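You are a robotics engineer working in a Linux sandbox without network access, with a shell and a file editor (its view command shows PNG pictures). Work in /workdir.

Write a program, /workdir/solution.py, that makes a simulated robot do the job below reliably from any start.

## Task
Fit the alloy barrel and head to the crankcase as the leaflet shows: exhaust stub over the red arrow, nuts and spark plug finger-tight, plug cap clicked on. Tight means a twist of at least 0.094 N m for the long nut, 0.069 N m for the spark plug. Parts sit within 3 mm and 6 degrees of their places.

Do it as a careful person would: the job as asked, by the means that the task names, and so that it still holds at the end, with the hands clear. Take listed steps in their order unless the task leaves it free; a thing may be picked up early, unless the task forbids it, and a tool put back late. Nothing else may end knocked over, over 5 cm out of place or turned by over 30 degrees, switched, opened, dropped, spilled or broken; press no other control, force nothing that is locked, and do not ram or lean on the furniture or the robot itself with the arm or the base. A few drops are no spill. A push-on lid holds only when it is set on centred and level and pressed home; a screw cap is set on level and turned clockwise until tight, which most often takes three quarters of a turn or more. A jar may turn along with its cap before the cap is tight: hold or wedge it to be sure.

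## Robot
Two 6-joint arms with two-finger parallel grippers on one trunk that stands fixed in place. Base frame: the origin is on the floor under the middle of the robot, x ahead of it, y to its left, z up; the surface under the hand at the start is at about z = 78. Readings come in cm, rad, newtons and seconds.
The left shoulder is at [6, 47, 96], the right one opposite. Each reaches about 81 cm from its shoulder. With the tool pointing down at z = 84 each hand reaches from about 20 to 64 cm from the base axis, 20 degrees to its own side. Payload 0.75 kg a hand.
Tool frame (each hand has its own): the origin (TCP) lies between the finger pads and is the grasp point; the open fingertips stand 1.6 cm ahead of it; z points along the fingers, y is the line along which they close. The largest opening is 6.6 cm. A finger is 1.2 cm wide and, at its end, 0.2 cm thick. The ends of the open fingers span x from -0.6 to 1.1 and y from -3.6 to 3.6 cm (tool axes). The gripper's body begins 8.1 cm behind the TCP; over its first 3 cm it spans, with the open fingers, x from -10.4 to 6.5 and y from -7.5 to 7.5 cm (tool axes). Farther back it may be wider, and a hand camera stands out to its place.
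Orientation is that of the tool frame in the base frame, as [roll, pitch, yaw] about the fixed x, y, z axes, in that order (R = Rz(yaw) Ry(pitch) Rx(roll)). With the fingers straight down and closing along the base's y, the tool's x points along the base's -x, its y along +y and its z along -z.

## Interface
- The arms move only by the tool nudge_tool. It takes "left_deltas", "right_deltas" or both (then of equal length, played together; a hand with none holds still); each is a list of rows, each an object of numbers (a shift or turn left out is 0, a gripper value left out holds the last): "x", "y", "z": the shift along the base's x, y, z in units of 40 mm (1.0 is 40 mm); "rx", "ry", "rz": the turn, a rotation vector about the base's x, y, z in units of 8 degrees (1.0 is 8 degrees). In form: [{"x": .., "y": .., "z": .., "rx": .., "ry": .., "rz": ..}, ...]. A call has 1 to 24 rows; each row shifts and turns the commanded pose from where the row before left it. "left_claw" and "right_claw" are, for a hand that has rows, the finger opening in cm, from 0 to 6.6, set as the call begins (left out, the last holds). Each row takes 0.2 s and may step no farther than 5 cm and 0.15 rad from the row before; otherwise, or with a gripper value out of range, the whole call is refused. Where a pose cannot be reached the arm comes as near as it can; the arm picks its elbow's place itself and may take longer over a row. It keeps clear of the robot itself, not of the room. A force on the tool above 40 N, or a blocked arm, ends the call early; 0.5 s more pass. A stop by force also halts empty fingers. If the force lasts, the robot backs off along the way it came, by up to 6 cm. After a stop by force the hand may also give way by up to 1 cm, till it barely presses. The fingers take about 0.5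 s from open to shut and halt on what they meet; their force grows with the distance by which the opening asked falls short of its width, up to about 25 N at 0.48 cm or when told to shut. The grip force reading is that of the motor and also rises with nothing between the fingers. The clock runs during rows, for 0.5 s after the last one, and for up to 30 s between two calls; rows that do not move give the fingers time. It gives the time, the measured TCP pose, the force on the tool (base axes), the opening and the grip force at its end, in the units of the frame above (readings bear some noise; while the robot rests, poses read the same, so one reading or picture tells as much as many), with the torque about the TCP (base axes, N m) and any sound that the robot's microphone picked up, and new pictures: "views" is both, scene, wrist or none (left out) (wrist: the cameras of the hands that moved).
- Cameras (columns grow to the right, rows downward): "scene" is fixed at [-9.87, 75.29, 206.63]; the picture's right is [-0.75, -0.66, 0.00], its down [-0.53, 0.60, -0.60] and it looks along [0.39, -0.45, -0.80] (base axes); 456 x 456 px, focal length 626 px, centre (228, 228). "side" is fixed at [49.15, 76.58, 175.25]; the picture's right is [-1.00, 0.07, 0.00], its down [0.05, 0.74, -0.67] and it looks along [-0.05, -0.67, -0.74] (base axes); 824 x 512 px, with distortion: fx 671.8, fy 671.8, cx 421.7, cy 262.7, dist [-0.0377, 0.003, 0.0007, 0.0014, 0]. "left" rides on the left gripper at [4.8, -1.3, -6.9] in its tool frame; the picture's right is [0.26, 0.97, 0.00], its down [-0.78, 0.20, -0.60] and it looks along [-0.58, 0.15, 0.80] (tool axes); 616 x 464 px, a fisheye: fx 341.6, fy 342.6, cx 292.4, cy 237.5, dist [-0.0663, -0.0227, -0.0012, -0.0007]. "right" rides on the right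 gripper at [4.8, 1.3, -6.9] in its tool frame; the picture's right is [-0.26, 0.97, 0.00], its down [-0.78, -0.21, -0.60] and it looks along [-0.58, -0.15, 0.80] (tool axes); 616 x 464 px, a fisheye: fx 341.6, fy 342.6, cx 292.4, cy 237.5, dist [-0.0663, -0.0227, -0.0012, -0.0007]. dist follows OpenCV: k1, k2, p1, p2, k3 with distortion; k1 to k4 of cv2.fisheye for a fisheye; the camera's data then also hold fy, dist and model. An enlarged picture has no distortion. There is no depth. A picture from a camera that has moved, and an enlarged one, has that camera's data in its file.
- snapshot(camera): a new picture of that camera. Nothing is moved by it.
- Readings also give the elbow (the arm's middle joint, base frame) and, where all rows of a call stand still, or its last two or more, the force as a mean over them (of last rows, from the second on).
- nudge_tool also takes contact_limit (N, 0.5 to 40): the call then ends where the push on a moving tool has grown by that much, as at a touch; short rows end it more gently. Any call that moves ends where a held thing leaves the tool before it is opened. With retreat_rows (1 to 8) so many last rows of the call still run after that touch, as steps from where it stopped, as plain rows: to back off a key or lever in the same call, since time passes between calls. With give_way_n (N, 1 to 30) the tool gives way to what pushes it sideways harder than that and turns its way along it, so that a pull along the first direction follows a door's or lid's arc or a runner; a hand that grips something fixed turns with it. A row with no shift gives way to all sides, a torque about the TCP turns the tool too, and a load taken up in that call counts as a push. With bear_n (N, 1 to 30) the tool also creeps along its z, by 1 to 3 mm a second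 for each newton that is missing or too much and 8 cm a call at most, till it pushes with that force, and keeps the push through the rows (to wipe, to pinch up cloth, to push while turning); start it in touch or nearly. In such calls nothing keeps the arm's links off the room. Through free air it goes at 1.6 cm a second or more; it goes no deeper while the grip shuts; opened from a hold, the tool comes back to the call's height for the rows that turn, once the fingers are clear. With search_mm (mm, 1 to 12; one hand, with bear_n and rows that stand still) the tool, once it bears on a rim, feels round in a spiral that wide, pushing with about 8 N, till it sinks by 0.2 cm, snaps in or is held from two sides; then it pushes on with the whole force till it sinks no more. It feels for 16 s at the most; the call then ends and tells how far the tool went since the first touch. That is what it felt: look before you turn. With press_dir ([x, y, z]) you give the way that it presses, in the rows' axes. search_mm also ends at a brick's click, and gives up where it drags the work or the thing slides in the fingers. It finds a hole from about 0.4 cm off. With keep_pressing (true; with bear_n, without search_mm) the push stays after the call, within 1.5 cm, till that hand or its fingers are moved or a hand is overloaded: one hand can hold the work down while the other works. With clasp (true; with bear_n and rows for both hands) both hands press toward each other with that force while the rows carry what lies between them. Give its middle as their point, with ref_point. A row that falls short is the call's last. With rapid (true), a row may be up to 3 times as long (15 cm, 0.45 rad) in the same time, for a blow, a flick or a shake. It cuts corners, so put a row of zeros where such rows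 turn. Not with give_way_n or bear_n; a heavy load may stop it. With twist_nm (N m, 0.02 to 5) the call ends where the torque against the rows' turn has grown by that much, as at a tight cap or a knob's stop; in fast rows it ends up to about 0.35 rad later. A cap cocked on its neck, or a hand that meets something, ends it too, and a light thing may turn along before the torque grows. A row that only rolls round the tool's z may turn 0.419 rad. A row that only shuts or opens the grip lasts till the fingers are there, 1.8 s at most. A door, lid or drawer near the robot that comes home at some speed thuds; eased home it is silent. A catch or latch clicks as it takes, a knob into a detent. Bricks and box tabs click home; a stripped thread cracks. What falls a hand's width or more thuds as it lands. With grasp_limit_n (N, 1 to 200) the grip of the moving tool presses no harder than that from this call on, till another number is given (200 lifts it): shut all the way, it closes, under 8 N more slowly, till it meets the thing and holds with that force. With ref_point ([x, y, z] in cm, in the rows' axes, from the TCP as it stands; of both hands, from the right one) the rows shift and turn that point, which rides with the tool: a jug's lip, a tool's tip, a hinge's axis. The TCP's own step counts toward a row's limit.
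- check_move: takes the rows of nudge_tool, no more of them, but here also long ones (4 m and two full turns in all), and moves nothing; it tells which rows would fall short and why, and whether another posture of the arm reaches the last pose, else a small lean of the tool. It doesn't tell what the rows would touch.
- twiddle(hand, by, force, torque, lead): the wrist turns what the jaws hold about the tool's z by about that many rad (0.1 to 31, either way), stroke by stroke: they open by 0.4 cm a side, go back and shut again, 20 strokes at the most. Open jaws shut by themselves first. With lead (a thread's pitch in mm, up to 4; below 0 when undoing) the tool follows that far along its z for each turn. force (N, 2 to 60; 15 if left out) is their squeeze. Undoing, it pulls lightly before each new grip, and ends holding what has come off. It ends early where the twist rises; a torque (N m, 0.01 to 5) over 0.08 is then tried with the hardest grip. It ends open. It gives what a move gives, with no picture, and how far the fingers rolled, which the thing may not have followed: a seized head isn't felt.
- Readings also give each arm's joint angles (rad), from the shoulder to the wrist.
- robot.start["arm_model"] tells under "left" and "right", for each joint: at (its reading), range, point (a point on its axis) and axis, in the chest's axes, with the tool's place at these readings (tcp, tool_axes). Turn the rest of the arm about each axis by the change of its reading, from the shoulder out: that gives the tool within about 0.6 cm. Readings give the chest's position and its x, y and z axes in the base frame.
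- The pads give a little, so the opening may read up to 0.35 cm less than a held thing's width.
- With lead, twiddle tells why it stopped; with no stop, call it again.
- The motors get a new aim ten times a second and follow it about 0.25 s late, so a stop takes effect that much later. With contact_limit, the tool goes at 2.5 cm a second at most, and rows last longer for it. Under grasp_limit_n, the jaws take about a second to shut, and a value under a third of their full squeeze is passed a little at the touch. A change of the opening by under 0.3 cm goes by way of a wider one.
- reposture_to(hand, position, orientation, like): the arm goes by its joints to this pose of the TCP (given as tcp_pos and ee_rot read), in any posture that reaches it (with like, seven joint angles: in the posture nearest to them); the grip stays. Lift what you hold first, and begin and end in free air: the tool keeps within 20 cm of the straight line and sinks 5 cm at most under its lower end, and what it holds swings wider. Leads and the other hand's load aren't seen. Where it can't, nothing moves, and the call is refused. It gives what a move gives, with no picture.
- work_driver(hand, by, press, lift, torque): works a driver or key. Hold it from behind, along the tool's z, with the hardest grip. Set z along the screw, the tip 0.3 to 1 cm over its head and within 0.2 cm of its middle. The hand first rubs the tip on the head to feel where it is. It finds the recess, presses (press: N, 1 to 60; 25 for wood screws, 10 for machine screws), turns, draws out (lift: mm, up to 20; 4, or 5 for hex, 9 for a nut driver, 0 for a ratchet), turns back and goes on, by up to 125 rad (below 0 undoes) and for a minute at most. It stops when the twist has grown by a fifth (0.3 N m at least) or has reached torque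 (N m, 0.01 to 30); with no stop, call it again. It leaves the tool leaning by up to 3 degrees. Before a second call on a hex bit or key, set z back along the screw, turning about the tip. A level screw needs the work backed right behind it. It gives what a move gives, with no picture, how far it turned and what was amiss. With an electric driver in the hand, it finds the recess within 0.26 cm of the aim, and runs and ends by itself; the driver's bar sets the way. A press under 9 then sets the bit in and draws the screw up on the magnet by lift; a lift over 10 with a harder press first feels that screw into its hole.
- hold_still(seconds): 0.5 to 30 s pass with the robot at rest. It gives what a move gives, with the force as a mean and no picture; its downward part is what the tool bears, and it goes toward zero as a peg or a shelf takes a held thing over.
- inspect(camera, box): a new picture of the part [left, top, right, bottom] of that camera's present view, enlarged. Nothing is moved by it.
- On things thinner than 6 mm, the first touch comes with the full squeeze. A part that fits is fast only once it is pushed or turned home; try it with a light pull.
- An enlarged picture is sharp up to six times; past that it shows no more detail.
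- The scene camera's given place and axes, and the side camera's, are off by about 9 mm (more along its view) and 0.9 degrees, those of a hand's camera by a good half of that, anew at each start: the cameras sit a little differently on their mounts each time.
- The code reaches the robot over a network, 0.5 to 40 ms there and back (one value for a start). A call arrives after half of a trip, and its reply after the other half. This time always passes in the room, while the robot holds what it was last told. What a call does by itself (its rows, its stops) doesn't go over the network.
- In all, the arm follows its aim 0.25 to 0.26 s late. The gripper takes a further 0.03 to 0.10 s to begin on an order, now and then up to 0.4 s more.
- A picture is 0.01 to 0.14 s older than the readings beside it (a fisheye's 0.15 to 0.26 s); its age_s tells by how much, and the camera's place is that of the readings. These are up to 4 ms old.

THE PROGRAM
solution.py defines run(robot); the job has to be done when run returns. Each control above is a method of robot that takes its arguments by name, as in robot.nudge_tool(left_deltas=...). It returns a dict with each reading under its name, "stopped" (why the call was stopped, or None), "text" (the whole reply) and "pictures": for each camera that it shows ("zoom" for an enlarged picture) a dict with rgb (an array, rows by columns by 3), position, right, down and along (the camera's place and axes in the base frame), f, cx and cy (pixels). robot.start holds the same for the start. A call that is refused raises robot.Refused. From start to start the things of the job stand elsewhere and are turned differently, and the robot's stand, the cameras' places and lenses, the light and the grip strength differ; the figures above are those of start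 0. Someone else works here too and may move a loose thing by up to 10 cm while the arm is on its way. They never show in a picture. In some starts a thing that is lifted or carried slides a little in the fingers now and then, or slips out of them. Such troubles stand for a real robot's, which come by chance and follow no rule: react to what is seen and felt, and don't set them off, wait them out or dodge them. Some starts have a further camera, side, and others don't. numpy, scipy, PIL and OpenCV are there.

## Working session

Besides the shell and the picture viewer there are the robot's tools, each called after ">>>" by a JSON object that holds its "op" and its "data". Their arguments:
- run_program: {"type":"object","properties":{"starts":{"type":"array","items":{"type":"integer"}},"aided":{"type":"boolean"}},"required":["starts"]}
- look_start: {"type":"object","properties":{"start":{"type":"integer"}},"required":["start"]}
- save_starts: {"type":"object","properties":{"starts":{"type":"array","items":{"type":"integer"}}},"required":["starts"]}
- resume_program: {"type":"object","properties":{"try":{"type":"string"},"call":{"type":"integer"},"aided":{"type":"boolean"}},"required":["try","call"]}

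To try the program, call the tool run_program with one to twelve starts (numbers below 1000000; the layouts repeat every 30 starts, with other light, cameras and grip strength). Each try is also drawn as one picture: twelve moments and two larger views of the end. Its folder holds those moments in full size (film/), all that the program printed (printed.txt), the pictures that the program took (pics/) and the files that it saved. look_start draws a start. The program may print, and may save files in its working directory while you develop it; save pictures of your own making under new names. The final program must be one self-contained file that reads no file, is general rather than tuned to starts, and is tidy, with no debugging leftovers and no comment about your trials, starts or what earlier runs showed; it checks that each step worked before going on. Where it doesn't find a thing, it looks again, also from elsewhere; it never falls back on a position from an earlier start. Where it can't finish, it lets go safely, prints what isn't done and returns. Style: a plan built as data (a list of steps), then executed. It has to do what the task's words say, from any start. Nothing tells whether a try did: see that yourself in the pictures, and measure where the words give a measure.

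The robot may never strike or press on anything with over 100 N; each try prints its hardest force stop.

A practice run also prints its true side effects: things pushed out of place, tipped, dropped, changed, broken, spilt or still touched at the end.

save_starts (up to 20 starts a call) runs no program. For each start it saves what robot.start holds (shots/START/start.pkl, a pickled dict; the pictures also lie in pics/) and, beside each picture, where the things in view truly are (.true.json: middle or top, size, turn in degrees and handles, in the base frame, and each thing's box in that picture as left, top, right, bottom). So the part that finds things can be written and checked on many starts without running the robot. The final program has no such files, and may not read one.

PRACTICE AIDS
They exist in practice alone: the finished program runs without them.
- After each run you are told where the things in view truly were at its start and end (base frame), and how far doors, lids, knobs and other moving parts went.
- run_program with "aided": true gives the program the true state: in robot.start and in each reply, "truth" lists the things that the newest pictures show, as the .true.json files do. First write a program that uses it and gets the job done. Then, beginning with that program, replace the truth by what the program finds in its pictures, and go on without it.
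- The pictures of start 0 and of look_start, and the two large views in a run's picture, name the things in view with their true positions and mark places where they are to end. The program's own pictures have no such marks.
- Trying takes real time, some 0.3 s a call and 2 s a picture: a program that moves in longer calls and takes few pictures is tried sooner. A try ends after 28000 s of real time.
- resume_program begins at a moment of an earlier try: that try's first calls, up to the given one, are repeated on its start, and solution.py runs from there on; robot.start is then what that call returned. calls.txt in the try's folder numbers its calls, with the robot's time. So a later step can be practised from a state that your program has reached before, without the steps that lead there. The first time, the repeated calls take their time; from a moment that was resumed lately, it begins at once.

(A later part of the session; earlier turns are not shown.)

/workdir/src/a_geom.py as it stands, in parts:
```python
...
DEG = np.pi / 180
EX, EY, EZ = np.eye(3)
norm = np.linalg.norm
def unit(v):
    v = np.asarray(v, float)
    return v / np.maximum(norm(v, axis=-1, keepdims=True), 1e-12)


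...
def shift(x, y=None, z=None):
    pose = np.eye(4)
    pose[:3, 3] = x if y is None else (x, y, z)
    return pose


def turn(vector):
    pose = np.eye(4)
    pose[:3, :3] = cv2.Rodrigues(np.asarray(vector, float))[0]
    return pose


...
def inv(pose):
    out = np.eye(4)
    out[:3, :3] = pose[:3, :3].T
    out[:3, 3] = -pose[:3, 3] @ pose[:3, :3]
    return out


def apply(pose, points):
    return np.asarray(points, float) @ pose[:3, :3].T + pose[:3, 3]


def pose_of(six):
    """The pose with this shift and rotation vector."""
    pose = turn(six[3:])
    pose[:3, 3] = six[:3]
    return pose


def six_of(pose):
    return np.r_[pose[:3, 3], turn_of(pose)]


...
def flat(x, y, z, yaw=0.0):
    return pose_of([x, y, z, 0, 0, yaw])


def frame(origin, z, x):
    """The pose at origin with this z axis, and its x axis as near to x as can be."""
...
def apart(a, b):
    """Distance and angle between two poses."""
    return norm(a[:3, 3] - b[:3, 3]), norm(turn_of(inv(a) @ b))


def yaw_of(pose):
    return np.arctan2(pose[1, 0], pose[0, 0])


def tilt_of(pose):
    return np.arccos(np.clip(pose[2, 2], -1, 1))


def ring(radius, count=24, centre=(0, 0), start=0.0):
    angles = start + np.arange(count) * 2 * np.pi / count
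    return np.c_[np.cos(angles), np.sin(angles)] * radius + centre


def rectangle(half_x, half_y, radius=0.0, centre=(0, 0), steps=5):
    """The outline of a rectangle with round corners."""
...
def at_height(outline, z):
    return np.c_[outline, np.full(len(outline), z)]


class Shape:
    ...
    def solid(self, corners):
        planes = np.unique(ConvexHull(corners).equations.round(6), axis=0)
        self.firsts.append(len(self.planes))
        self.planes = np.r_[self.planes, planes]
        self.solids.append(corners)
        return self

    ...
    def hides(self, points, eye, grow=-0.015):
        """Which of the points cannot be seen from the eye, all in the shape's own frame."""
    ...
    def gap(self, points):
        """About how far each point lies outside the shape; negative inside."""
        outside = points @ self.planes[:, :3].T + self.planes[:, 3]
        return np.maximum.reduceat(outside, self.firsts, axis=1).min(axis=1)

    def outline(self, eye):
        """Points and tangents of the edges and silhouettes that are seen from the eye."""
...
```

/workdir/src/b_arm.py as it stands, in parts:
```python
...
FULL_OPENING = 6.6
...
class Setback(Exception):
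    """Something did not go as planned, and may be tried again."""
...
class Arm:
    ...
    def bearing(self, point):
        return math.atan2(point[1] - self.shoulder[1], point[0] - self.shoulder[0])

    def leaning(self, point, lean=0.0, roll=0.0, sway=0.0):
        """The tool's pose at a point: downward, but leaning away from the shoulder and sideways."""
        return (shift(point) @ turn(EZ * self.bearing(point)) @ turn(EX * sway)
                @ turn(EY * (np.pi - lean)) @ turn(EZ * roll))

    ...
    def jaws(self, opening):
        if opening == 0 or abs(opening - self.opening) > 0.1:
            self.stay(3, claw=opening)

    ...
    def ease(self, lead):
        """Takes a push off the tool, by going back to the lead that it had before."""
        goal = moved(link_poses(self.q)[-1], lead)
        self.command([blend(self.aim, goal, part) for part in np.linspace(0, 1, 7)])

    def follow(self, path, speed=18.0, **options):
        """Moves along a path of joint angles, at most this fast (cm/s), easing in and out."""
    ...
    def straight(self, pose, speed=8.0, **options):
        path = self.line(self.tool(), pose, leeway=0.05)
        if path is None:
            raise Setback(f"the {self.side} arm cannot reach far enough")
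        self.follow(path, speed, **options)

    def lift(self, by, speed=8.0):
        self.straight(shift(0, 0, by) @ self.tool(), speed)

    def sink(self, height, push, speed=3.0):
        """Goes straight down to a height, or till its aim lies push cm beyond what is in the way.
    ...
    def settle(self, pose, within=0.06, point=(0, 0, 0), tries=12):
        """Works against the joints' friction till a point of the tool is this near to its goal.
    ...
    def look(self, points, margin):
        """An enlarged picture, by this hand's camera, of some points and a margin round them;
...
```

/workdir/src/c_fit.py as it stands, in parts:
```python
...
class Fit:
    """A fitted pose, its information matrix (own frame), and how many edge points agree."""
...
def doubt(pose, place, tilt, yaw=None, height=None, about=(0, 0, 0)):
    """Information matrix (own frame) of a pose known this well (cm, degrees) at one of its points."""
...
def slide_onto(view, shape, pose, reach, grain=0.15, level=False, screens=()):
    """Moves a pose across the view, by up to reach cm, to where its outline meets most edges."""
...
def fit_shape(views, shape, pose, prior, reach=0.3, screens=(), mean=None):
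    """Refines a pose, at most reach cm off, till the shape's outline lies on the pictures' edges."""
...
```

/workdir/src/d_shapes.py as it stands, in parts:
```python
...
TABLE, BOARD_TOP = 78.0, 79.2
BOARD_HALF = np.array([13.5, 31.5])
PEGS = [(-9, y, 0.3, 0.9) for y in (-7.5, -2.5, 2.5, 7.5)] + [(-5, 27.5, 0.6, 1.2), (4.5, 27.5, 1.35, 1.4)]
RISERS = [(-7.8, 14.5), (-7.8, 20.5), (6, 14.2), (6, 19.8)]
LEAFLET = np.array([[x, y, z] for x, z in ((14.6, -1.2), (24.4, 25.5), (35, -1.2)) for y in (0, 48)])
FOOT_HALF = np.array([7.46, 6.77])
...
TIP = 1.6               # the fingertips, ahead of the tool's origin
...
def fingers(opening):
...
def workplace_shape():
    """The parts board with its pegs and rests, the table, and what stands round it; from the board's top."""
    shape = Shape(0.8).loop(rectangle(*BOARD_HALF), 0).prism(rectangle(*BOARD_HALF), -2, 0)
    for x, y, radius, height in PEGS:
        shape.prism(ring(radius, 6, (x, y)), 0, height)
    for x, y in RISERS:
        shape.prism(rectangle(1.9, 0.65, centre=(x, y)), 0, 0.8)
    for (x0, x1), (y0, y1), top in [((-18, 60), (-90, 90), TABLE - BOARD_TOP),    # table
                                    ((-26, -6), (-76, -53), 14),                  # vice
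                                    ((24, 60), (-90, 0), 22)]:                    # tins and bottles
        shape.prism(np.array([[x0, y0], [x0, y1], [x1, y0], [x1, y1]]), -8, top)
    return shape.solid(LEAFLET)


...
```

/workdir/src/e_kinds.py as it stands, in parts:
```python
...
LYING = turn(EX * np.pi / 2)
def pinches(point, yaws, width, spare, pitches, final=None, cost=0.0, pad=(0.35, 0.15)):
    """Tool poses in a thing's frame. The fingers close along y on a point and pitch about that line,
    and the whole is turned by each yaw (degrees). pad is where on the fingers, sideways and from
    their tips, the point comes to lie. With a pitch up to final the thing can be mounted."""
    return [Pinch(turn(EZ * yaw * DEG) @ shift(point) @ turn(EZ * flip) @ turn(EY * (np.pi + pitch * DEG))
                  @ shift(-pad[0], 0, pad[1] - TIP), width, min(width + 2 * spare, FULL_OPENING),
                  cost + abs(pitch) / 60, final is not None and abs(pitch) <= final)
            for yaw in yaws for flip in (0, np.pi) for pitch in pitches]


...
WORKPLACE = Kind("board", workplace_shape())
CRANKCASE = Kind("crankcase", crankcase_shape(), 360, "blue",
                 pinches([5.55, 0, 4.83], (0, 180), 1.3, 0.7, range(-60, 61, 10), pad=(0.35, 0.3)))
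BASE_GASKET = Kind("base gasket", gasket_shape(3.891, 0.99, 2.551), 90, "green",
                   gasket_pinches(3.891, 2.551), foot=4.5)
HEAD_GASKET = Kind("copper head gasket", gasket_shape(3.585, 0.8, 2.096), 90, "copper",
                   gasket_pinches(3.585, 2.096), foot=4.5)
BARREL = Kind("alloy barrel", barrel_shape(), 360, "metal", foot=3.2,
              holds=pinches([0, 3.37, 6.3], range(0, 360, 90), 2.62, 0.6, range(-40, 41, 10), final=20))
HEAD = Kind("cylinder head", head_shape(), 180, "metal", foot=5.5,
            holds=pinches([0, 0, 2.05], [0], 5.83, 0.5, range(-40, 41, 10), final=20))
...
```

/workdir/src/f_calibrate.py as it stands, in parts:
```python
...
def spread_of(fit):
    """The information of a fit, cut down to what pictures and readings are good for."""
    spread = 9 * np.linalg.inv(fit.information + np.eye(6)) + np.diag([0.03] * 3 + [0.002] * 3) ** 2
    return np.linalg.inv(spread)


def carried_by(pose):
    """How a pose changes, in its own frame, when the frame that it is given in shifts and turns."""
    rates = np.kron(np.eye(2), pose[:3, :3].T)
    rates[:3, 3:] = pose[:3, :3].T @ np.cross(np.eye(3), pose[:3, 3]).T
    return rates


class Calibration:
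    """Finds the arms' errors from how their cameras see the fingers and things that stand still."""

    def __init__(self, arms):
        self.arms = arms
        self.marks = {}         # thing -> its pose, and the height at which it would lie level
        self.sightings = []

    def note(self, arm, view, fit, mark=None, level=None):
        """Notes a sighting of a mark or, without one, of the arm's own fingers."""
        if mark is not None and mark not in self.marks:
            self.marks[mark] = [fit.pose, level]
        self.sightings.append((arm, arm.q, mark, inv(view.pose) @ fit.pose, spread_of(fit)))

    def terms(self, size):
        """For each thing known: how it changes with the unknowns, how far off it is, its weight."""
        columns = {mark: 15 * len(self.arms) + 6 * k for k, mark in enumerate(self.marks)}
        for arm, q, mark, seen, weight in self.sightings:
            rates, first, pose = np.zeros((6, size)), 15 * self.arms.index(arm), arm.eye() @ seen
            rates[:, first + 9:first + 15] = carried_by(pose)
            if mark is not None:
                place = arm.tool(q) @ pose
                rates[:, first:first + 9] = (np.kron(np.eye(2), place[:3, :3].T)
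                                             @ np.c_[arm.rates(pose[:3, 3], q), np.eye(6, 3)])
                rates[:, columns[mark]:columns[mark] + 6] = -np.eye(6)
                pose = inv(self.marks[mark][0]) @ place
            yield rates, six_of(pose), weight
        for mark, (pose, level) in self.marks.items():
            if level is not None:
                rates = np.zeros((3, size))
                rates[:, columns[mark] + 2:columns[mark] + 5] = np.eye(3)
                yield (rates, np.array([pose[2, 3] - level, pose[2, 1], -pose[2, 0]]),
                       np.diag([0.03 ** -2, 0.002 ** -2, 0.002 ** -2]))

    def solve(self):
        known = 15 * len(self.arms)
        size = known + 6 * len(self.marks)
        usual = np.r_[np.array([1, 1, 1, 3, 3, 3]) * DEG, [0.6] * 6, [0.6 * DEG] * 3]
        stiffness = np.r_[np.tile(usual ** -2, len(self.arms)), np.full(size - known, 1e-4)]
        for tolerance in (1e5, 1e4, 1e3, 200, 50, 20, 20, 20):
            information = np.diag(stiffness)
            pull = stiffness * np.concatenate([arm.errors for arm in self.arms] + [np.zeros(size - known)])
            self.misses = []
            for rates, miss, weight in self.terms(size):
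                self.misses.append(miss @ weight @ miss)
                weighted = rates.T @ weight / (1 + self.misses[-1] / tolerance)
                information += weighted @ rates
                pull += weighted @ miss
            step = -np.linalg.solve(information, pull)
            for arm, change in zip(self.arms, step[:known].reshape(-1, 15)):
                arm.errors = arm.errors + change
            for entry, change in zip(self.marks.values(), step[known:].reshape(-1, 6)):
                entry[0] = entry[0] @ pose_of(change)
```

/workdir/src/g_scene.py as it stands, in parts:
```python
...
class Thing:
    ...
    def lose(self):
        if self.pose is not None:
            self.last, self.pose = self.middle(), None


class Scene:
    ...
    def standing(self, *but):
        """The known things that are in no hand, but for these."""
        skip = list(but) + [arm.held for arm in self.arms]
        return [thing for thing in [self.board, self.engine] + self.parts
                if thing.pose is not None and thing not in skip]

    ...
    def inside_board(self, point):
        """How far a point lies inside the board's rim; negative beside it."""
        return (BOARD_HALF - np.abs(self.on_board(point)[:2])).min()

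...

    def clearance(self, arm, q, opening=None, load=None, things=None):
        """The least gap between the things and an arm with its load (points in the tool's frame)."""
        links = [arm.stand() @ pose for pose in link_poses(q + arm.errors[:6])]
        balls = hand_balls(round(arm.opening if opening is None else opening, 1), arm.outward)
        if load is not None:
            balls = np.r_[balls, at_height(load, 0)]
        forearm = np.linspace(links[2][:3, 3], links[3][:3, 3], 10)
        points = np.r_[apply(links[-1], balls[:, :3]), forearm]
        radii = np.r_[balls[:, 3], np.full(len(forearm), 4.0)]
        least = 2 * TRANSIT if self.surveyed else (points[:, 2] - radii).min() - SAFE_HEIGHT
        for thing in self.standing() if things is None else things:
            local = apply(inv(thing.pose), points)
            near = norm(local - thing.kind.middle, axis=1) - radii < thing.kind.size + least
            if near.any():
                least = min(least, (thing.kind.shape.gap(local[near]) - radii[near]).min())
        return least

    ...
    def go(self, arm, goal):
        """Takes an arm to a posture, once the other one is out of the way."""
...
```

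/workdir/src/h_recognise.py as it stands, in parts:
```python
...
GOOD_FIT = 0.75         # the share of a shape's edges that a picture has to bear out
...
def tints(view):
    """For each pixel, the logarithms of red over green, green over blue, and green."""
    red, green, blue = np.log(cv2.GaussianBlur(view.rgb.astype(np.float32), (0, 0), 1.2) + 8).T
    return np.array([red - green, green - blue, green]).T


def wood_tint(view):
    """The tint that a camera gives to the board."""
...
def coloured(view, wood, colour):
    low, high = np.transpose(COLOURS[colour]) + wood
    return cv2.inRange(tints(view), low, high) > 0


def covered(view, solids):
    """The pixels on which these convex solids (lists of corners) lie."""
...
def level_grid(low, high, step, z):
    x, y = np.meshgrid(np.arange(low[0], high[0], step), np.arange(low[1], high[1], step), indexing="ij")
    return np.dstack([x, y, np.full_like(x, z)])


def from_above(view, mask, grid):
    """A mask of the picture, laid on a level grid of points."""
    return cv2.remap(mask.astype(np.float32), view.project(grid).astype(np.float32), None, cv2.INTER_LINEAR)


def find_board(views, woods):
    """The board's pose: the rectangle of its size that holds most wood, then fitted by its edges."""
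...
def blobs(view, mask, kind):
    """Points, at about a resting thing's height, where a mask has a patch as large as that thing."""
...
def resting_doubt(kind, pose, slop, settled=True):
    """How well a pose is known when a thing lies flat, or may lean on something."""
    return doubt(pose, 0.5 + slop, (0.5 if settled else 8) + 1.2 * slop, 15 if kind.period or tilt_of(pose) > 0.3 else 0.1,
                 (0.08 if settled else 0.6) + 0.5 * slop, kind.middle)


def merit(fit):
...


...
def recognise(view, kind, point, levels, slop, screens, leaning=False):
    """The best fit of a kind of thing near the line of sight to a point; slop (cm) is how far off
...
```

```bash
cd /workdir; sed -i 's|cost + abs(pitch) / 60, final|cost + abs(pitch) / 150, final|' src/e_kinds.py
cat >> src/h_recognise.py <<'E'


def refit(view, kind, poses, prior, reach, screens, level=True):
    """The best fit from some likely poses, each as it is and slid by up to reach cm onto edges."""
    fits = []
    for pose in poses:
        slid, _ = slide_onto(view, kind.shape, pose, reach, 0.04 + 0.01 * kind.size + 0.03 * reach, level, screens)
        for start in [slid] + [pose] * (0.1 < apart(pose, slid)[0]):
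            fit = Fit(start)
            for width in (0.15 + 0.015 * kind.size * min(reach, 2), 0.1):
                fit = fit_shape([view], kind.shape, fit.pose, prior, width, screens, start)
            fits.append(fit)
        if max(map(merit, fits)) > 0.85:
            break
    return max(fits, key=merit)
E
sed -i 's/\[pose\] \* (0.1 < apart(pose, slid)\[0\])/[pose] * int(apart(pose, slid)[0] > 0.1)/' src/h_recognise.py
cat > src/i_sight.py <<'E'
# ---------------------------------------------------------------- looking

SWEEP = 17.0            # radius of the patch of table that one picture searches
LIKELY = np.array([50.0, 0, BOARD_TOP])     # the middle of where the arms can work


class Sight:
    """Finds things with the hands' cameras, and measures where they are."""

    def __init__(self, scene):
        self.scene = scene
        self.calibration = Calibration(scene.arms)
        self.woods = {}                                 # arm -> the board's tint in its camera
        self.postures = {arm: [arm.q] for arm in scene.arms}    # those calibrated so far

    def screens(self, eye, point, radius, *but):
        """The shapes and poses of what may stand between an eye and a ball round a point."""
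        placed = [(thing.kind, thing.pose) for thing in self.scene.standing(self.scene.board, *but)]
        placed += [(arm.held.kind, arm.tool() @ arm.grip) for arm in self.scene.arms
                   if arm.held and arm.held not in but]
        sight = np.linspace(eye, point, 25)
        screens = [(kind.shape, pose) for kind, pose in placed
                   if norm(sight - apply(pose, kind.middle), axis=1).min() < kind.size + radius]
        if self.scene.board.pose is not None:
            screens.append((WORKPLACE.shape, shift(0, 0, -0.3) @ self.scene.board.pose))
        return screens

    def viewpoints(self, arm, point, near, far, count=12, roll=1.0):
        """Some free postures from which an arm's camera looks down on a point, past the fingers."""
        gaze, found = unit([-0.34, 0.12 * arm.outward, 0.94]), []
        for *angles, distance in self.scene.chance.uniform([-0.4, -roll, -0.5, near],
                                                           [1.2, roll, 0.5, far], (2500, 4)):
            pose = arm.leaning(point, *angles)
            if pose[2, :3] @ gaze < -0.66:
                q = arm.solve(pose @ shift(-arm.eye()[:3, 3] - gaze * distance))
                if q is not None and abs(q[3]) < 1.2 and q[4] > 0.5 and self.scene.clearance(arm, q) > 3:
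                    found.append(q)
                    if len(found) == count:
                        break
        return found

    def in_view(self, arm, q, points, *but):
        """Which of the points a posture would show in one picture."""
        tool, middle = arm.tool(q), points.mean(axis=0)
        eye = (tool @ arm.eye())[:3, 3]
        shown = norm(np.cross(points - middle, unit(middle - eye)), axis=1) < SWEEP
        for shape, pose in self.screens(eye, middle, SWEEP, *but) + [(fingers(arm.opening), tool)]:
            shown &= ~shape.hides(apply(inv(pose), points), apply(inv(pose), eye), grow=0.2)
        return shown

    def face(self, arm, points, near, far, *but):
        """Takes a camera to where it sees most of these points; tells which they are."""
        postures = self.viewpoints(arm, points.mean(axis=0), near, far)
        if not postures:
            return np.zeros(len(points), bool)
        self.scene.go(arm, max(postures, key=lambda q: self.in_view(arm, q, points, *but).mean()
                               - 0.04 * norm(q - arm.q)))
        return self.in_view(arm, arm.q, points, *but)

    def nearest_arm(self, point):
        return min(self.scene.arms, key=lambda arm: norm(point - arm.shoulder) + 4 * arm.outward)

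    # -- finding

    def ground(self):
        """Points all over where things may be."""
        if self.scene.board.pose is None:
            return level_grid((30, -45), (72, 45), 3, BOARD_TOP).reshape(-1, 3)
        points = level_grid((-17, -51), (23, 47), 3, 0.3).reshape(-1, 3)
        return apply(self.scene.board.pose, points[WORKPLACE.shape.gap(points + EZ * 2) > 0.4])

    def search(self, wanted, arm=None, slop=0.0, rounds=3):
        """Looks the table over, from where they were last and from new sides, till all are found."""
        for turn_number in range(rounds):
            unseen = self.ground()
            for _ in range(16):
                missing = [thing for thing in wanted if thing.pose is None]
                if not missing or len(unseen) == 0:
                    break
                focus = LIKELY - 40 * EY if missing[0].last is None else missing[0].last
                patches = norm(unseen - unseen[:, None], axis=2) < SWEEP - 2
                patch = np.flatnonzero(patches[np.argmax(patches @ np.exp(-norm(unseen - focus, axis=1) / 30))])
                looker = arm or self.nearest_arm(unseen[patch].mean(axis=0))
                shown = self.face(looker, unseen[patch], 34, 46)
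                view = looker.look(unseen[patch].mean(axis=0), SWEEP + 2) if shown.any() else None
                if view:
                    self.identify(looker, view, missing, slop, turn_number > 0)
                unseen = np.delete(unseen, patch[shown] if shown.mean() > 0.2 else patch, axis=0)
        for thing in wanted:
            if thing.pose is None:
                raise Setback(f"the {thing.kind.name} is nowhere to be seen")

    def unexplained(self, arm, view, colour):
        """The pixels of a colour that lie on the free part of the table and on no known thing."""
        wood, board = self.woods[arm], self.scene.board.pose
        mask = coloured(view, wood, colour)
        known = view.screens + [(thing.kind.shape, thing.pose)
                                for thing in self.scene.standing(self.scene.board)]
        solids = [apply(pose, solid) for shape, pose in known for solid in shape.solids]
        if board is not None:
            solids += [apply(board, solid) for solid in WORKPLACE.shape.solids if solid[:, 2].max() > 2]
            mask &= covered(view, [apply(board, at_height(rectangle(21.5, 51, centre=(2.5, -2)), 0))])
            if colour == "metal":
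                mask &= (covered(view, [apply(board, at_height(rectangle(*BOARD_HALF - 0.7), 0))])
                         | (tints(view)[..., 2] > wood[2] - 0.25))
        return mask & (cv2.dilate(covered(view, solids).astype(np.uint8), np.ones((13, 13))) == 0)

    def identify(self, arm, view, missing, slop, thorough):
        """Looks closer at each patch of a picture that might be one of the missing things."""
        for kind in sorted({thing.kind for thing in missing}, key=lambda kind: -kind.size):
            for point in blobs(view, self.unexplained(arm, view, kind.colour), kind)[:6]:
                thing = next((thing for thing in missing if thing.kind is kind and thing.pose is None), None)
                known = [other.middle() for other in self.scene.standing() if other.kind is kind]
                if thing and all(norm(np.cross(point - middle, unit(point - view.pose[:3, 3]))) > 1.2
                                 for middle in known):
                    thing.pose = self.examine(arm, kind, point, slop, thorough)

    def examine(self, arm, kind, point, slop, thorough):
        """The pose of a thing of this kind near a point, or None if a close look shows none."""
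        view = arm.look(point + EZ * 6 * (kind is CRANKCASE), 1.2 * kind.size + 1)
        if view is None:
            return None
        screens = self.screens(view.pose[:3, 3], point, kind.size)
        inside = np.inf if self.scene.board.pose is None else self.scene.inside_board(point)
        levels = [BOARD_TOP] * int(inside > -kind.size) + [TABLE] * int(inside < 2.5 - kind.foot)
        fit = recognise(view, kind, point, levels, slop, screens)
        if merit(fit) < 0.85 and (abs(inside) < kind.size + 1 or thorough):
            fit = max(fit, recognise(view, kind, point, levels, slop, screens, leaning=True),
                      key=lambda other: merit(other) + 0.06 * (other is fit))
        rival = {BARREL: HEAD, HEAD: BARREL}.get(kind)
        if rival and merit(recognise(view, rival, point, levels, slop, screens)) > merit(fit):
            return None
        return fit.pose if self.convinces(arm, view, kind, fit) else None

    def convinces(self, arm, view, kind, fit):
        """Whether most of a fitted thing is in view, lies on edges and has its colour."""
        whole = len(kind.shape.outline(apply(inv(fit.pose), view.pose[:3, 3]))[0])
        patch = covered(view, [apply(fit.pose, solid) for solid in kind.shape.solids])
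        return (merit(fit) > GOOD_FIT - 0.05 and fit.count > 0.5 * whole
                and coloured(view, self.woods[arm], kind.colour)[patch].mean() > 0.15)

    def find_arrow(self, arm):
        """Turns the crankcase's pose, which looks alike after half a turn, so that -y is the arrow's side."""
        engine = self.scene.engine
        for side in (-1, 1) * 3:
            arrow = apply(engine.pose, at_height(ring(0.3, 8, (0, 5.35 * side)), 1.1))
            view = arm.look(arrow, 3) if self.face(arm, arrow, 28, 42).any() else None
            if view and from_above(view, coloured(view, self.woods[arm], "red"), arrow[None]).mean() > 0.5:
                engine.pose = engine.pose @ turn(EZ * np.pi * (side > 0))
                return
        raise Setback("the red arrow is not to be seen")

    # -- measuring

    def refit(self, arm, thing, poses, prior, reach, level=True):
        """Takes a picture of where a thing should be; gives it, and the fit if that is good."""
        kind = thing.kind
        view = arm.look(apply(poses[0], kind.skin), reach + 0.3)
        if view is None:
            return None, None
        screens = self.screens(view.pose[:3, 3], apply(poses[0], kind.middle), kind.size, thing)
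        fit = refit(view, kind, poses, prior, reach, screens, level)
        return view, fit if merit(fit) > GOOD_FIT - 0.15 else None

    def measure(self, arm, thing, reach=1.0):
        """Finds a standing thing anew, from where the camera is; tells whether it is about in its place."""
        kind, settled = thing.kind, self.scene.at_rest(thing.kind, thing.pose) is not None
        twists = [0, 10, -10, 25, -25] if kind.period else [0]
        poses = [shift(thing.middle()) @ turn(EZ * twist * DEG) @ shift(-thing.middle()) @ thing.pose
                 for twist in twists]
        _, fit = self.refit(arm, thing, poses, resting_doubt(kind, thing.pose, 0, settled), reach)
        if fit:
            rest = self.scene.at_rest(kind, fit.pose)
            thing.pose = fit.pose if rest is None else rest
        return fit is not None

    def measure_grip(self, arm):
        """Finds how a thing sits in the fingers; tells whether it could."""
        pinch = shift(0.2, 0, TIP - 0.2)
        poses = [arm.tool() @ pinch @ turn(EY * pitch * DEG) @ inv(pinch) @ arm.grip
                 for pitch in (0, 10, -10, 22, -22, 38, -38)]
        prior = doubt(LYING @ arm.grip, 0.4, 5, 8, 0.15, apply(inv(arm.grip), pinch[:3, 3]))
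        _, fit = self.refit(arm, arm.held, poses, prior, 0.8, level=False)
        if fit:
            arm.grip = inv(arm.tool()) @ fit.pose
        return fit is not None

    # -- calibrating

    def sight_fingers(self, arm):
        """Learns how the camera sits on the hand from how it sees the fingers."""
        for opening in (2.0, 6.0):
            arm.jaws(opening)
            view, shape, fits = arm.look(apply(arm.tool(), [0.4, 0, 1]), 4.5), fingers(arm.opening), []
            view.pose, view.screens = arm.eye(), []
            for depth in (-1, -0.5, 0, 0.5, 1):
                pose, _ = slide_onto(view, shape, shift(depth * view.pose[:3, 2]), 1.6, 0.06)
                fit = fit_shape([view], shape, pose, doubt(pose, 0.5, 0.6), 0.2)
                fits.append(fit_shape([view], shape, fit.pose, doubt(pose, 0.5, 0.6), 0.06))
            if max(map(merit, fits)) < 0.68:
                return False
            self.calibration.note(arm, view, max(fits, key=merit))
            self.calibration.solve()
        return True

    def sight_mark(self, arm, thing):
        """Sees a thing from a posture as unlike the earlier ones as can be, and learns from that."""
        done, calibration = self.postures[arm], self.calibration
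        postures = self.viewpoints(arm, apply(thing.pose, 0.6 * thing.kind.middle), 26, 45, 40, roll=2.9)
        if not postures:
            return
        self.scene.go(arm, max(postures, key=lambda q: norm((q - done) * [3, 3, 3, 1.5, 1.5, 1], axis=1).min()))
        reach = 5.0 if len(done) < 5 or not calibration.has_seen(arm, thing) else 1.5
        poses = [thing.pose @ pose_of(self.scene.chance.normal(0, [0.4] * 3 + [2 * DEG] * 3) * min(k, 1))
                 for k in range(6)]
        view, fit = self.refit(arm, thing, poses, doubt(thing.pose, 2, 5), reach, level=False)
        if fit and merit(fit) > GOOD_FIT - 0.03 and fit.count > 80:
            done.append(arm.q)
            calibration.note(arm, view, fit, thing)
            calibration.solve()

    def overview(self, arm):
        """A wide picture of an arm's half of the table."""
        middle = LIKELY + [-3, 13 * arm.outward - 4, 0]
        self.face(arm, middle + at_height(ring(12, 12), 0), 44, 52)
        view = arm.look(middle, 32)
        if view is None:
            raise Setback("the table is out of view")
        self.woods[arm] = wood_tint(view)
        return view

    def calibrate(self):
        """Learns the errors of both arms' readings, and finds the board."""
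        scene = self.scene
        gaskets = [thing for thing in scene.parts if thing.kind in (BASE_GASKET, HEAD_GASKET)]
        right, left = scene.arms
        for arm, marks, shared in ((left, gaskets, []), (right, [scene.engine], gaskets[:1])):
            arm.jaws(FULL_OPENING)
            self.identify(arm, self.overview(arm), [mark for mark in marks if mark.pose is None], 3.0, False)
            self.search(marks, arm, slop=3.0)
            fingers_seen = self.sight_fingers(arm)
            for number in range(24):
                count = len(self.postures[arm])
                if count > 10 and fingers_seen:
                    break
                choice = marks + shared * (count > 5)
                self.sight_mark(arm, choice[number % len(choice)])
                fingers_seen = fingers_seen or self.sight_fingers(arm)
            else:
                raise Setback(f"the {arm.side} arm's errors could not be learnt")
        views = [self.overview(arm) for arm in scene.arms]
        scene.board.pose = find_board(views, [self.woods[arm] for arm in scene.arms])
        if scene.board.pose is None:
            raise Setback("the parts board is not to be seen")
E
python3 - <<'E'
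p='/workdir/src/f_calibrate.py';s=open(p).read()
a=s.index('class Calibration')
s=s[:a]+'''class Calibration:
    """Finds the arms' errors from how their cameras see the fingers and things that stand still."""

    def __init__(self, arms):
        self.arms = arms
        self.places = []        # the poses of the things sighted
        self.marks = {}         # thing -> the number of its place, as long as it stays there
        self.levels = {}        # number of a place -> the height at which it probably lies level
        self.sightings = []

    def has_seen(self, arm, thing):
        return any(seer is arm and mark == self.marks.get(thing, -1) for seer, _, mark, *_ in self.sightings)

    def note(self, arm, view, fit, thing=None):
        """Notes a sighting of a thing or, without one, of the arm's own fingers."""
        if thing is not None and thing not in self.marks:
            self.marks[thing] = len(self.places)
            self.levels[len(self.places)] = BOARD_TOP + RISER_HEIGHT * (thing.kind.height < 1)
            self.places.append(fit.pose)
        self.sightings.append((arm, arm.q, self.marks.get(thing), inv(view.pose) @ fit.pose, spread_of(fit)))

    def terms(self, size):
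        """For each thing known: how it changes with the unknowns, how far off it is, its weight."""
        columns = 15 * len(self.arms) + 6 * np.arange(len(self.places))
        for arm, q, mark, seen, weight in self.sightings:
            rates, first, pose = np.zeros((6, size)), 15 * self.arms.index(arm), arm.eye() @ seen
            rates[:, first + 9:first + 15] = carried_by(pose)
            if mark is not None:
                place = arm.tool(q) @ pose
                rates[:, first:first + 9] = (np.kron(np.eye(2), place[:3, :3].T)
                                             @ np.c_[arm.rates(pose[:3, 3], q), np.eye(6, 3)])
                rates[:, columns[mark]:columns[mark] + 6] = -np.eye(6)
                pose = inv(self.places[mark]) @ place
            yield rates, six_of(pose), weight
        for mark, level in self.levels.items():
            rates, pose = np.zeros((3, size)), self.places[mark]
            rates[:, columns[mark] + 2:columns[mark] + 5] = np.eye(3)
            yield (rates, np.array([pose[2, 3] - level, pose[2, 1], -pose[2, 0]]),
                   np.diag([0.03 ** -2, 0.002 ** -2, 0.002 ** -2]))

    def solve(self):
        known = 15 * len(self.arms)
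        size = known + 6 * len(self.places)
        usual = np.r_[np.array([1, 1, 1, 3, 3, 3]) * DEG, [0.6] * 6, [0.6 * DEG] * 3]
        stiffness = np.r_[np.tile(usual ** -2, len(self.arms)), np.full(size - known, 1e-4)]
        for tolerance in (1e5, 1e4, 1e3, 200, 50, 20, 20, 20):
            information = np.diag(stiffness)
            pull = stiffness * np.concatenate([arm.errors for arm in self.arms] + [np.zeros(size - known)])
            for rates, miss, weight in self.terms(size):
                weighted = rates.T @ weight / (1 + miss @ weight @ miss / tolerance)
                information += weighted @ rates
                pull += weighted @ miss
            step = -np.linalg.solve(information, pull)
            for arm, change in zip(self.arms, step[:known].reshape(-1, 15)):
                arm.errors = arm.errors + change
            self.places = [pose @ pose_of(change)
                           for pose, change in zip(self.places, step[known:].reshape(-1, 6))]
        for thing, mark in self.marks.items():
            thing.pose = self.places[mark]
'''
open(p,'w').write(s)
p='/workdir/src/d_shapes.py';s=open(p).read()
s=s.replace("LEAFLET = np","RISER_HEIGHT = 0.8\nLEAFLET = np").replace("centre=(x, y)), 0, 0.8)","centre=(x, y)), 0, RISER_HEIGHT)")
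open(p,'w').write(s)
p='/workdir/src/g_scene.py';s=open(p).read()
s=s.replace('''    def clearance(''','''    def at_rest(self, kind, pose):
        """The exact pose of a thing that rests flat at about this pose; None if it leans."""
        middle, up = apply(pose, kind.middle), pose[:3, 2]
        for rest, level in itertools.product(kind.rests, (TABLE, BOARD_TOP, BOARD_TOP + RISER_HEIGHT)):
            height = level + apply(rest, kind.middle)[2]
            if abs(middle[2] - height) < 0.3 and abs(tilt_of(pose) - tilt_of(rest)) * kind.radius < 0.15:
                yaw = math.atan2(up[0], -up[1]) if tilt_of(rest) > 1 else yaw_of(pose)
                return flat(*middle[:2], level, yaw) @ rest
        return None

    def clearance(''')
open(p,'w').write(s)
E
cat > src/j_hands.py <<'E'
# ---------------------------------------------------------------- handling

CLEAR = 2.5             # how far the fingers, or a load, rise above what they leave
NEAR = 47.0             # from the right shoulder: as far as the hand can work upright on the engine


def strain(q):
    """How awkward a posture is: stretched out, near the wrist's straight line, or much twisted."""
    return (2 * max(0, 0.85 - q[2]) + 2 * max(0, 0.6 - q[4]) + 0.3 * abs(q[3]) + 0.05 * abs(q[5])
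            + 2 * max(0, abs(q[5]) - 2.5))


def rise_over(kind, pose, tool):
    """How far the tool must rise from a grasp to be clear of the thing."""
    top = apply(pose, kind.skin)[:, 2].max() if kind is not CRANKCASE else tool[2, 3]
    return top - apply(tool, EZ * TIP)[2] + CLEAR


def foot_gaps(poses, points):
    """The distances of points from the crankcase's foot, for each of its poses."""
    local = np.array([apply(inv(pose), points)[:, :2] for pose in poses])
    return norm(np.maximum(np.abs(local) - FOOT_HALF, 0), axis=2)


def towed(pose, handle, goals):
    """The poses through which the crankcase goes when a point of it is drawn toward these goals."""
    poses = [pose]
    for goal in goals:
        while norm(goal[:2] - pose[:2, 3]) > 0.8 and len(poses) < 60:
            step, lever = unit((goal - pose[:3, 3]) * [1, 1, 0]), pose[:3, :3] @ handle
            swing = np.cross(lever, step)[2] / (FOOT_HALF @ FOOT_HALF + lever[:2] @ lever[:2])
            pivot = apply(pose, handle)
            pose = shift(pivot + step) @ turn(EZ * swing) @ shift(-pivot) @ pose
            poses.append(pose)
    return poses


class Hands:
    """Picks things up, puts them down, and draws the crankcase along."""

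    def __init__(self, scene, sight):
        self.scene, self.sight = scene, sight
        self.right = scene.arms[0]
        self.lane = []          # the poses through which the crankcase is still to go

    # -- planning

    def grasps(self, arm, thing, pose, final=False, also=()):
        """The pinches by which an arm can take a thing at a pose, the best first."""
        scene, ranked = self.scene, []
        things = (scene.standing() if thing is scene.engine else scene.standing(thing)) + list(also)
        loose = [other for other in things if other not in (scene.board, thing)]
        for pinch in thing.kind.holds:
            tool = pose @ pinch.pose
            fit = pinch.final >= final and tool[2, 2] < -0.5 and abs(tool[2, 1]) < 0.52
            q = arm.solve(tool) if fit else None
            if q is not None:
                tight = max(0, 1.2 - scene.clearance(arm, q, pinch.opening, None, loose))
                ranked.append((pinch.cost + strain(q) + 2 * (tool[2, 2] + abs(tool[2, 1]) + tight), pinch, tool))
        for _, pinch, tool in sorted(ranked, key=lambda entry: entry[0]):
            if scene.reach(arm, tool, rise_over(thing.kind, pose, tool), pinch.opening, things) is not None:
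                yield pinch

    def spots(self, thing):
        """Free places where the right hand could get at a thing later, the best first."""
        scene, kind = self.scene, thing.kind
        local = level_grid((-12, -47), (12.1, 24), 2, 0.0).reshape(-1, 3)
        points = apply(scene.board.pose, local)
        inside = (BOARD_HALF - np.abs(local[:, :2])).min(axis=1)
        points[inside < 0, 2] = TABLE
        reach = norm((points - self.right.shoulder)[:, :2], axis=1)
        room = norm(local[:, None, :2] - np.r_[np.array(PEGS)[:, :2], RISERS], axis=2).min(axis=1)
        room = np.minimum(room, foot_gaps([scene.engine.pose] + self.lane, points).min(axis=0))
        for other in scene.standing(thing, scene.board, scene.engine):
            room = np.minimum(room, norm((points - other.middle())[:, :2], axis=1) - other.kind.radius - 1)
        room -= min(kind.radius, 6)
        free = ((inside > kind.foot + 0.5) | (inside < -kind.radius - 2) & (local[:, 0] < 9 - kind.radius))
        free &= (room > 1.5) & (reach > 30) & (reach < 56)
        costs = (0.03 * norm(points - thing.middle(), axis=1) + 0.3 * np.maximum(0, 5 - room)
                 + 0.1 * np.maximum(0, -6 - local[:, 0]) + 0.1 * np.maximum(0, reach - 50))
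        return points[free][np.argsort(costs[free])]

    def setting(self, arm, thing, grips, opening):
        """A grip among these, and a pose at which the thing can be put down with it: upright if
        that can be done, else lying with its top toward the right shoulder."""
        scene, kind = self.scene, thing.kind
        spots, things = self.spots(thing), scene.standing(thing)
        later = [Thing(CRANKCASE, pose) for pose in self.lane[-1:]]
        spots = spots[norm(spots - arm.shoulder, axis=1) < 76][:80]
        for rest, batch, grip in itertools.product(kind.rests, np.split(spots, [6, 25]), grips):
            upright = tilt_of(rest) < 1
            if (rest @ inv(grip))[2, 2] > -0.5:
                continue
            for spot in batch:
                yaws = np.arange(0, 360, 20) * DEG if upright else (
                    self.right.bearing(spot) + np.arange(-130, -40, 20) * DEG)
                poses = [flat(*spot, yaw) @ rest for yaw in yaws]
                ranked = [(strain(q), k) for k, q in enumerate(arm.solve(pose @ inv(grip)) for pose in poses)
                          if q is not None]
                for pose in [poses[k] for _, k in sorted(ranked)[:4]]:
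                    tool = shift(0, 0, 0.5) @ pose @ inv(grip)
                    if (scene.reach(arm, tool, rise_over(kind, pose, tool), opening, things) is not None
                            and next(self.grasps(self.right, thing, pose, upright, later), None)):
                        return grip, pose
        return None, None

    # -- doing

    def pick(self, arm, thing, pinch):
        """Closes the fingers on a thing, after a look from just above it."""
        planned = thing.pose
        rise = rise_over(thing.kind, planned, planned @ pinch.pose)
        arm.jaws(pinch.opening)
        self.scene.go(arm, arm.solve(shift(0, 0, rise) @ planned @ pinch.pose))
        if not self.sight.measure(arm, thing):
            thing.lose()
            raise Setback(f"the {thing.kind.name} is not where it was")
        grasp = thing.pose @ pinch.pose
        arm.straight(shift(0, 0, rise - CLEAR + 0.5) @ grasp)
        arm.settle(shift(0, 0, rise - CLEAR + 0.5) @ grasp, 0.12, EZ * TIP)
        arm.sink(grasp[2, 3], 0.4)
        if pinch.final:
            arm.settle(grasp, 0.08, EZ * TIP, tries=6)
        grip = inv(arm.tool()) @ thing.pose
        arm.jaws(0)
        if not -0.45 < arm.opening - pinch.width < 0.55:
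            arm.jaws(pinch.opening)
            arm.lift(rise)
            raise Setback(f"the fingers missed the {thing.kind.name}")
        centring = (inv(arm.tool()) @ grasp @ shift(EZ * TIP))[1, 3]
        arm.held, arm.grip, arm.pinch = thing, shift(0, -centring, 0) @ grip, pinch
        self.sight.calibration.marks.clear()

    def take(self, arm, thing, pinch):
        self.pick(arm, thing, pinch)
        goal = shift(0, 0, CLEAR + 1.5) @ arm.tool()
        arm.straight(goal, 5.0)
        self.check_grip(arm)

    def check_grip(self, arm):
        """Makes sure that the load is still in the fingers, and sees how it sits there."""
        thing = arm.held
        if arm.opening < 0.4:
            thing.pose, arm.held = arm.tool() @ arm.grip, None
            thing.lose()
            raise Setback(f"the {thing.kind.name} slipped out of the fingers")
        return self.sight.measure_grip(arm)

    def release(self, arm):
        """Opens the fingers and draws them off upward."""
        thing = arm.held
        thing.pose, arm.held = arm.tool() @ arm.grip, None
        above = shift(0, 0, rise_over(thing.kind, thing.pose, arm.tool())) @ arm.tool()
        arm.jaws(arm.pinch.opening)
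        arm.straight(above, 5.0)

    def put_down(self, arm):
        """Sets the load down at a free place near the right arm."""
        thing = arm.held
        _, pose = self.setting(arm, thing, [arm.grip], arm.pinch.opening)
        if pose is None:
            raise Setback(f"there is no place to put the {thing.kind.name} down")
        self.scene.go(arm, arm.solve(shift(0, 0, CLEAR + 0.5) @ pose @ inv(arm.grip), 0.05))
        self.check_grip(arm)
        tool = pose @ inv(arm.grip)
        arm.straight(shift(0, 0, 1) @ tool)
        arm.settle(shift(0, 0, 1) @ tool, 0.3, tries=4)
        arm.sink(tool[2, 3] - 0.1, 0.3)
        self.release(arm)
        thing.pose = pose
        if not self.sight.measure(arm, thing):
            thing.lose()

    def shift_over(self, thing):
        """Takes a thing with either hand, so that it can be put down within the right arm's reach."""
        for arm in sorted(self.scene.arms, key=lambda arm: norm(thing.middle() - arm.shoulder) + 5 * arm.outward):
            choice = list(itertools.islice(self.grasps(arm, thing, thing.pose), 30))
            grips = [inv(pinch.pose) for pinch in choice]
            grip, _ = self.setting(arm, thing, grips, choice[0].opening) if choice else (None, None)
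            if grip is not None:
                self.take(arm, thing, next(pinch for pinch, other in zip(choice, grips) if other is grip))
                return self.put_down(arm)
        raise Setback(f"neither hand can get at the {thing.kind.name}")

    def fetch(self, thing, usable):
        """Gets a thing into the right hand with a usable grip, moving it about first if need be."""
        for _ in range(6):
            for arm in self.scene.arms:
                if arm is self.right and arm.held is thing and usable(arm.grip, arm.pinch):
                    return
                if arm.held:
                    self.put_down(arm)
            self.sight.search([thing])
            pinch = next((pinch for pinch in self.grasps(self.right, thing, thing.pose, final=True)
                          if usable(inv(pinch.pose), pinch)), None)
            if pinch:
                self.take(self.right, thing, pinch)
            else:
                self.shift_over(thing)
        raise Setback(f"the {thing.kind.name} will not sit well in the fingers")

    # -- the crankcase, which is too heavy to lift

    def handle(self):
        """The end of the crankshaft that faces the right arm, in the crankcase's frame."""
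        ends = [np.array([5.55 * side, 0, 4.83]) for side in (1, -1)]
        return min(ends, key=lambda end: norm(apply(self.scene.engine.pose, end) - self.right.shoulder - 15 * EX))

    def lanes(self):
        """Ways that bring the crankcase near the right arm, past the board's pegs, with their costs."""
        scene, start = self.scene, self.scene.engine.pose
        fixtures = apply(scene.board.pose, at_height(np.r_[np.array(PEGS)[:, :2], RISERS], 0))
        for local in level_grid((-8, -27), (8.1, 0), 1.5, 0.0).reshape(-1, 3):
            goal = apply(scene.board.pose, local)
            if not 36 < norm((goal - self.right.shoulder)[:2]) < NEAR - 1:
                continue
            for bend in (0, 0.6):
                poses = towed(start, self.handle(), [start[:3, 3] + bend * EY * (goal - start[:3, 3]), goal])
                gaps = foot_gaps(poses, fixtures)
                tight = np.maximum(0, np.minimum(gaps[0], 2.5) - gaps.min(axis=0)).max()
                yield (len(poses) + 20 * tight - 0.5 * local[0]
                       + 3 * max(0, 7.5 - scene.inside_board(goal))), poses

    def plan_lane(self):
        """Chooses the crankcase's way; gives the things that must be moved first."""
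        scene, engine = self.scene, self.scene.engine
        start, parts, options = engine.pose, scene.standing(scene.board, engine), []

        def gettable(thing):
            return any(next(self.grasps(arm, thing, thing.pose), None) for arm in scene.arms)

        now = [thing for thing in parts if gettable(thing)]
        for cost, poses in self.lanes():
            gaps = [foot_gaps(poses, apply(thing.pose, thing.kind.skin)).min(axis=1) for thing in parts]
            swept = [thing for thing, gap in zip(parts, gaps)
                     if gap.min() < min(gap[0] - 0.3, 1.5 + 0.25 * thing.kind.height) or gap[2:].min() <= 0]
            options.append((cost + sum(6 if thing in now else 30 for thing in swept), poses, swept))
        best = (np.inf, [], [])
        for cost, poses, swept in sorted(options, key=lambda option: option[0])[:60]:
            if cost < best[0]:
                engine.pose = poses[-1]
                hidden = [thing for thing in parts if thing not in swept and not gettable(thing)]
                cost += sum(6 if thing in now else 60 for thing in hidden)
                best = min(best, (cost, poses, swept + hidden), key=lambda option: option[0])
        engine.pose, self.lane = start, best[1]
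        if not self.lane:
            raise Setback("the board has no place within the right arm's reach")
        return [thing for thing in best[2] if thing in now]

    def tow(self):
        """Draws the crankcase by the end of its shaft, one stroke along its lane."""
        scene, arm, engine = self.scene, self.right, self.scene.engine
        others = scene.standing(engine)
        for length in (10, 5, 3):
            for pinch in self.grasps(arm, engine, engine.pose):
                path = [arm.solve(pose @ pinch.pose) for pose in self.lane[1:length + 1]]
                if pinch.pose[0, 3] * self.handle()[0] > 0 and all(
                        q is not None and scene.clearance(arm, q, pinch.opening, None, others) > 0.5 for q in path):
                    return self.stroke(pinch, [inv(self.lane[0]) @ pose for pose in self.lane[1:length + 1]])
        raise Setback("the crankshaft's end cannot be reached")

    def stroke(self, pinch, steps):
        arm, engine = self.right, self.scene.engine
        self.pick(arm, engine, pinch)
        lead, start = arm.lead(), engine.pose
        try:
            arm.follow([q for q in (arm.solve(start @ step @ inv(arm.grip), 0.05) for step in steps)
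                        if q is not None], 3.0)
            arm.straight(start @ steps[-1] @ inv(arm.grip), 3.0)
            arm.ease(lead)
        finally:
            self.release(arm)
            engine.pose = flat(*engine.pose[:2, 3], start[2, 3], yaw_of(engine.pose))
        if not self.sight.measure(arm, engine, 2.0):
            engine.lose()

    def draw_near(self):
        """Brings the crankcase to where the right hand can work on it from straight above."""
        scene, engine = self.scene, self.scene.engine
        for _ in range(20):
            self.sight.search([engine] + scene.parts)
            if norm((engine.middle() - self.right.shoulder)[:2]) < NEAR and (
                    not self.lane or apart(engine.pose, self.lane[-1])[0] < 2):
                self.lane = []
                return
            in_the_way = self.plan_lane()
            if in_the_way:
                self.shift_over(max(in_the_way, key=lambda thing: thing.kind.size))
            else:
                self.tow()
        raise Setback("the crankcase does not come within reach")
E
```

```text
(no output)
```

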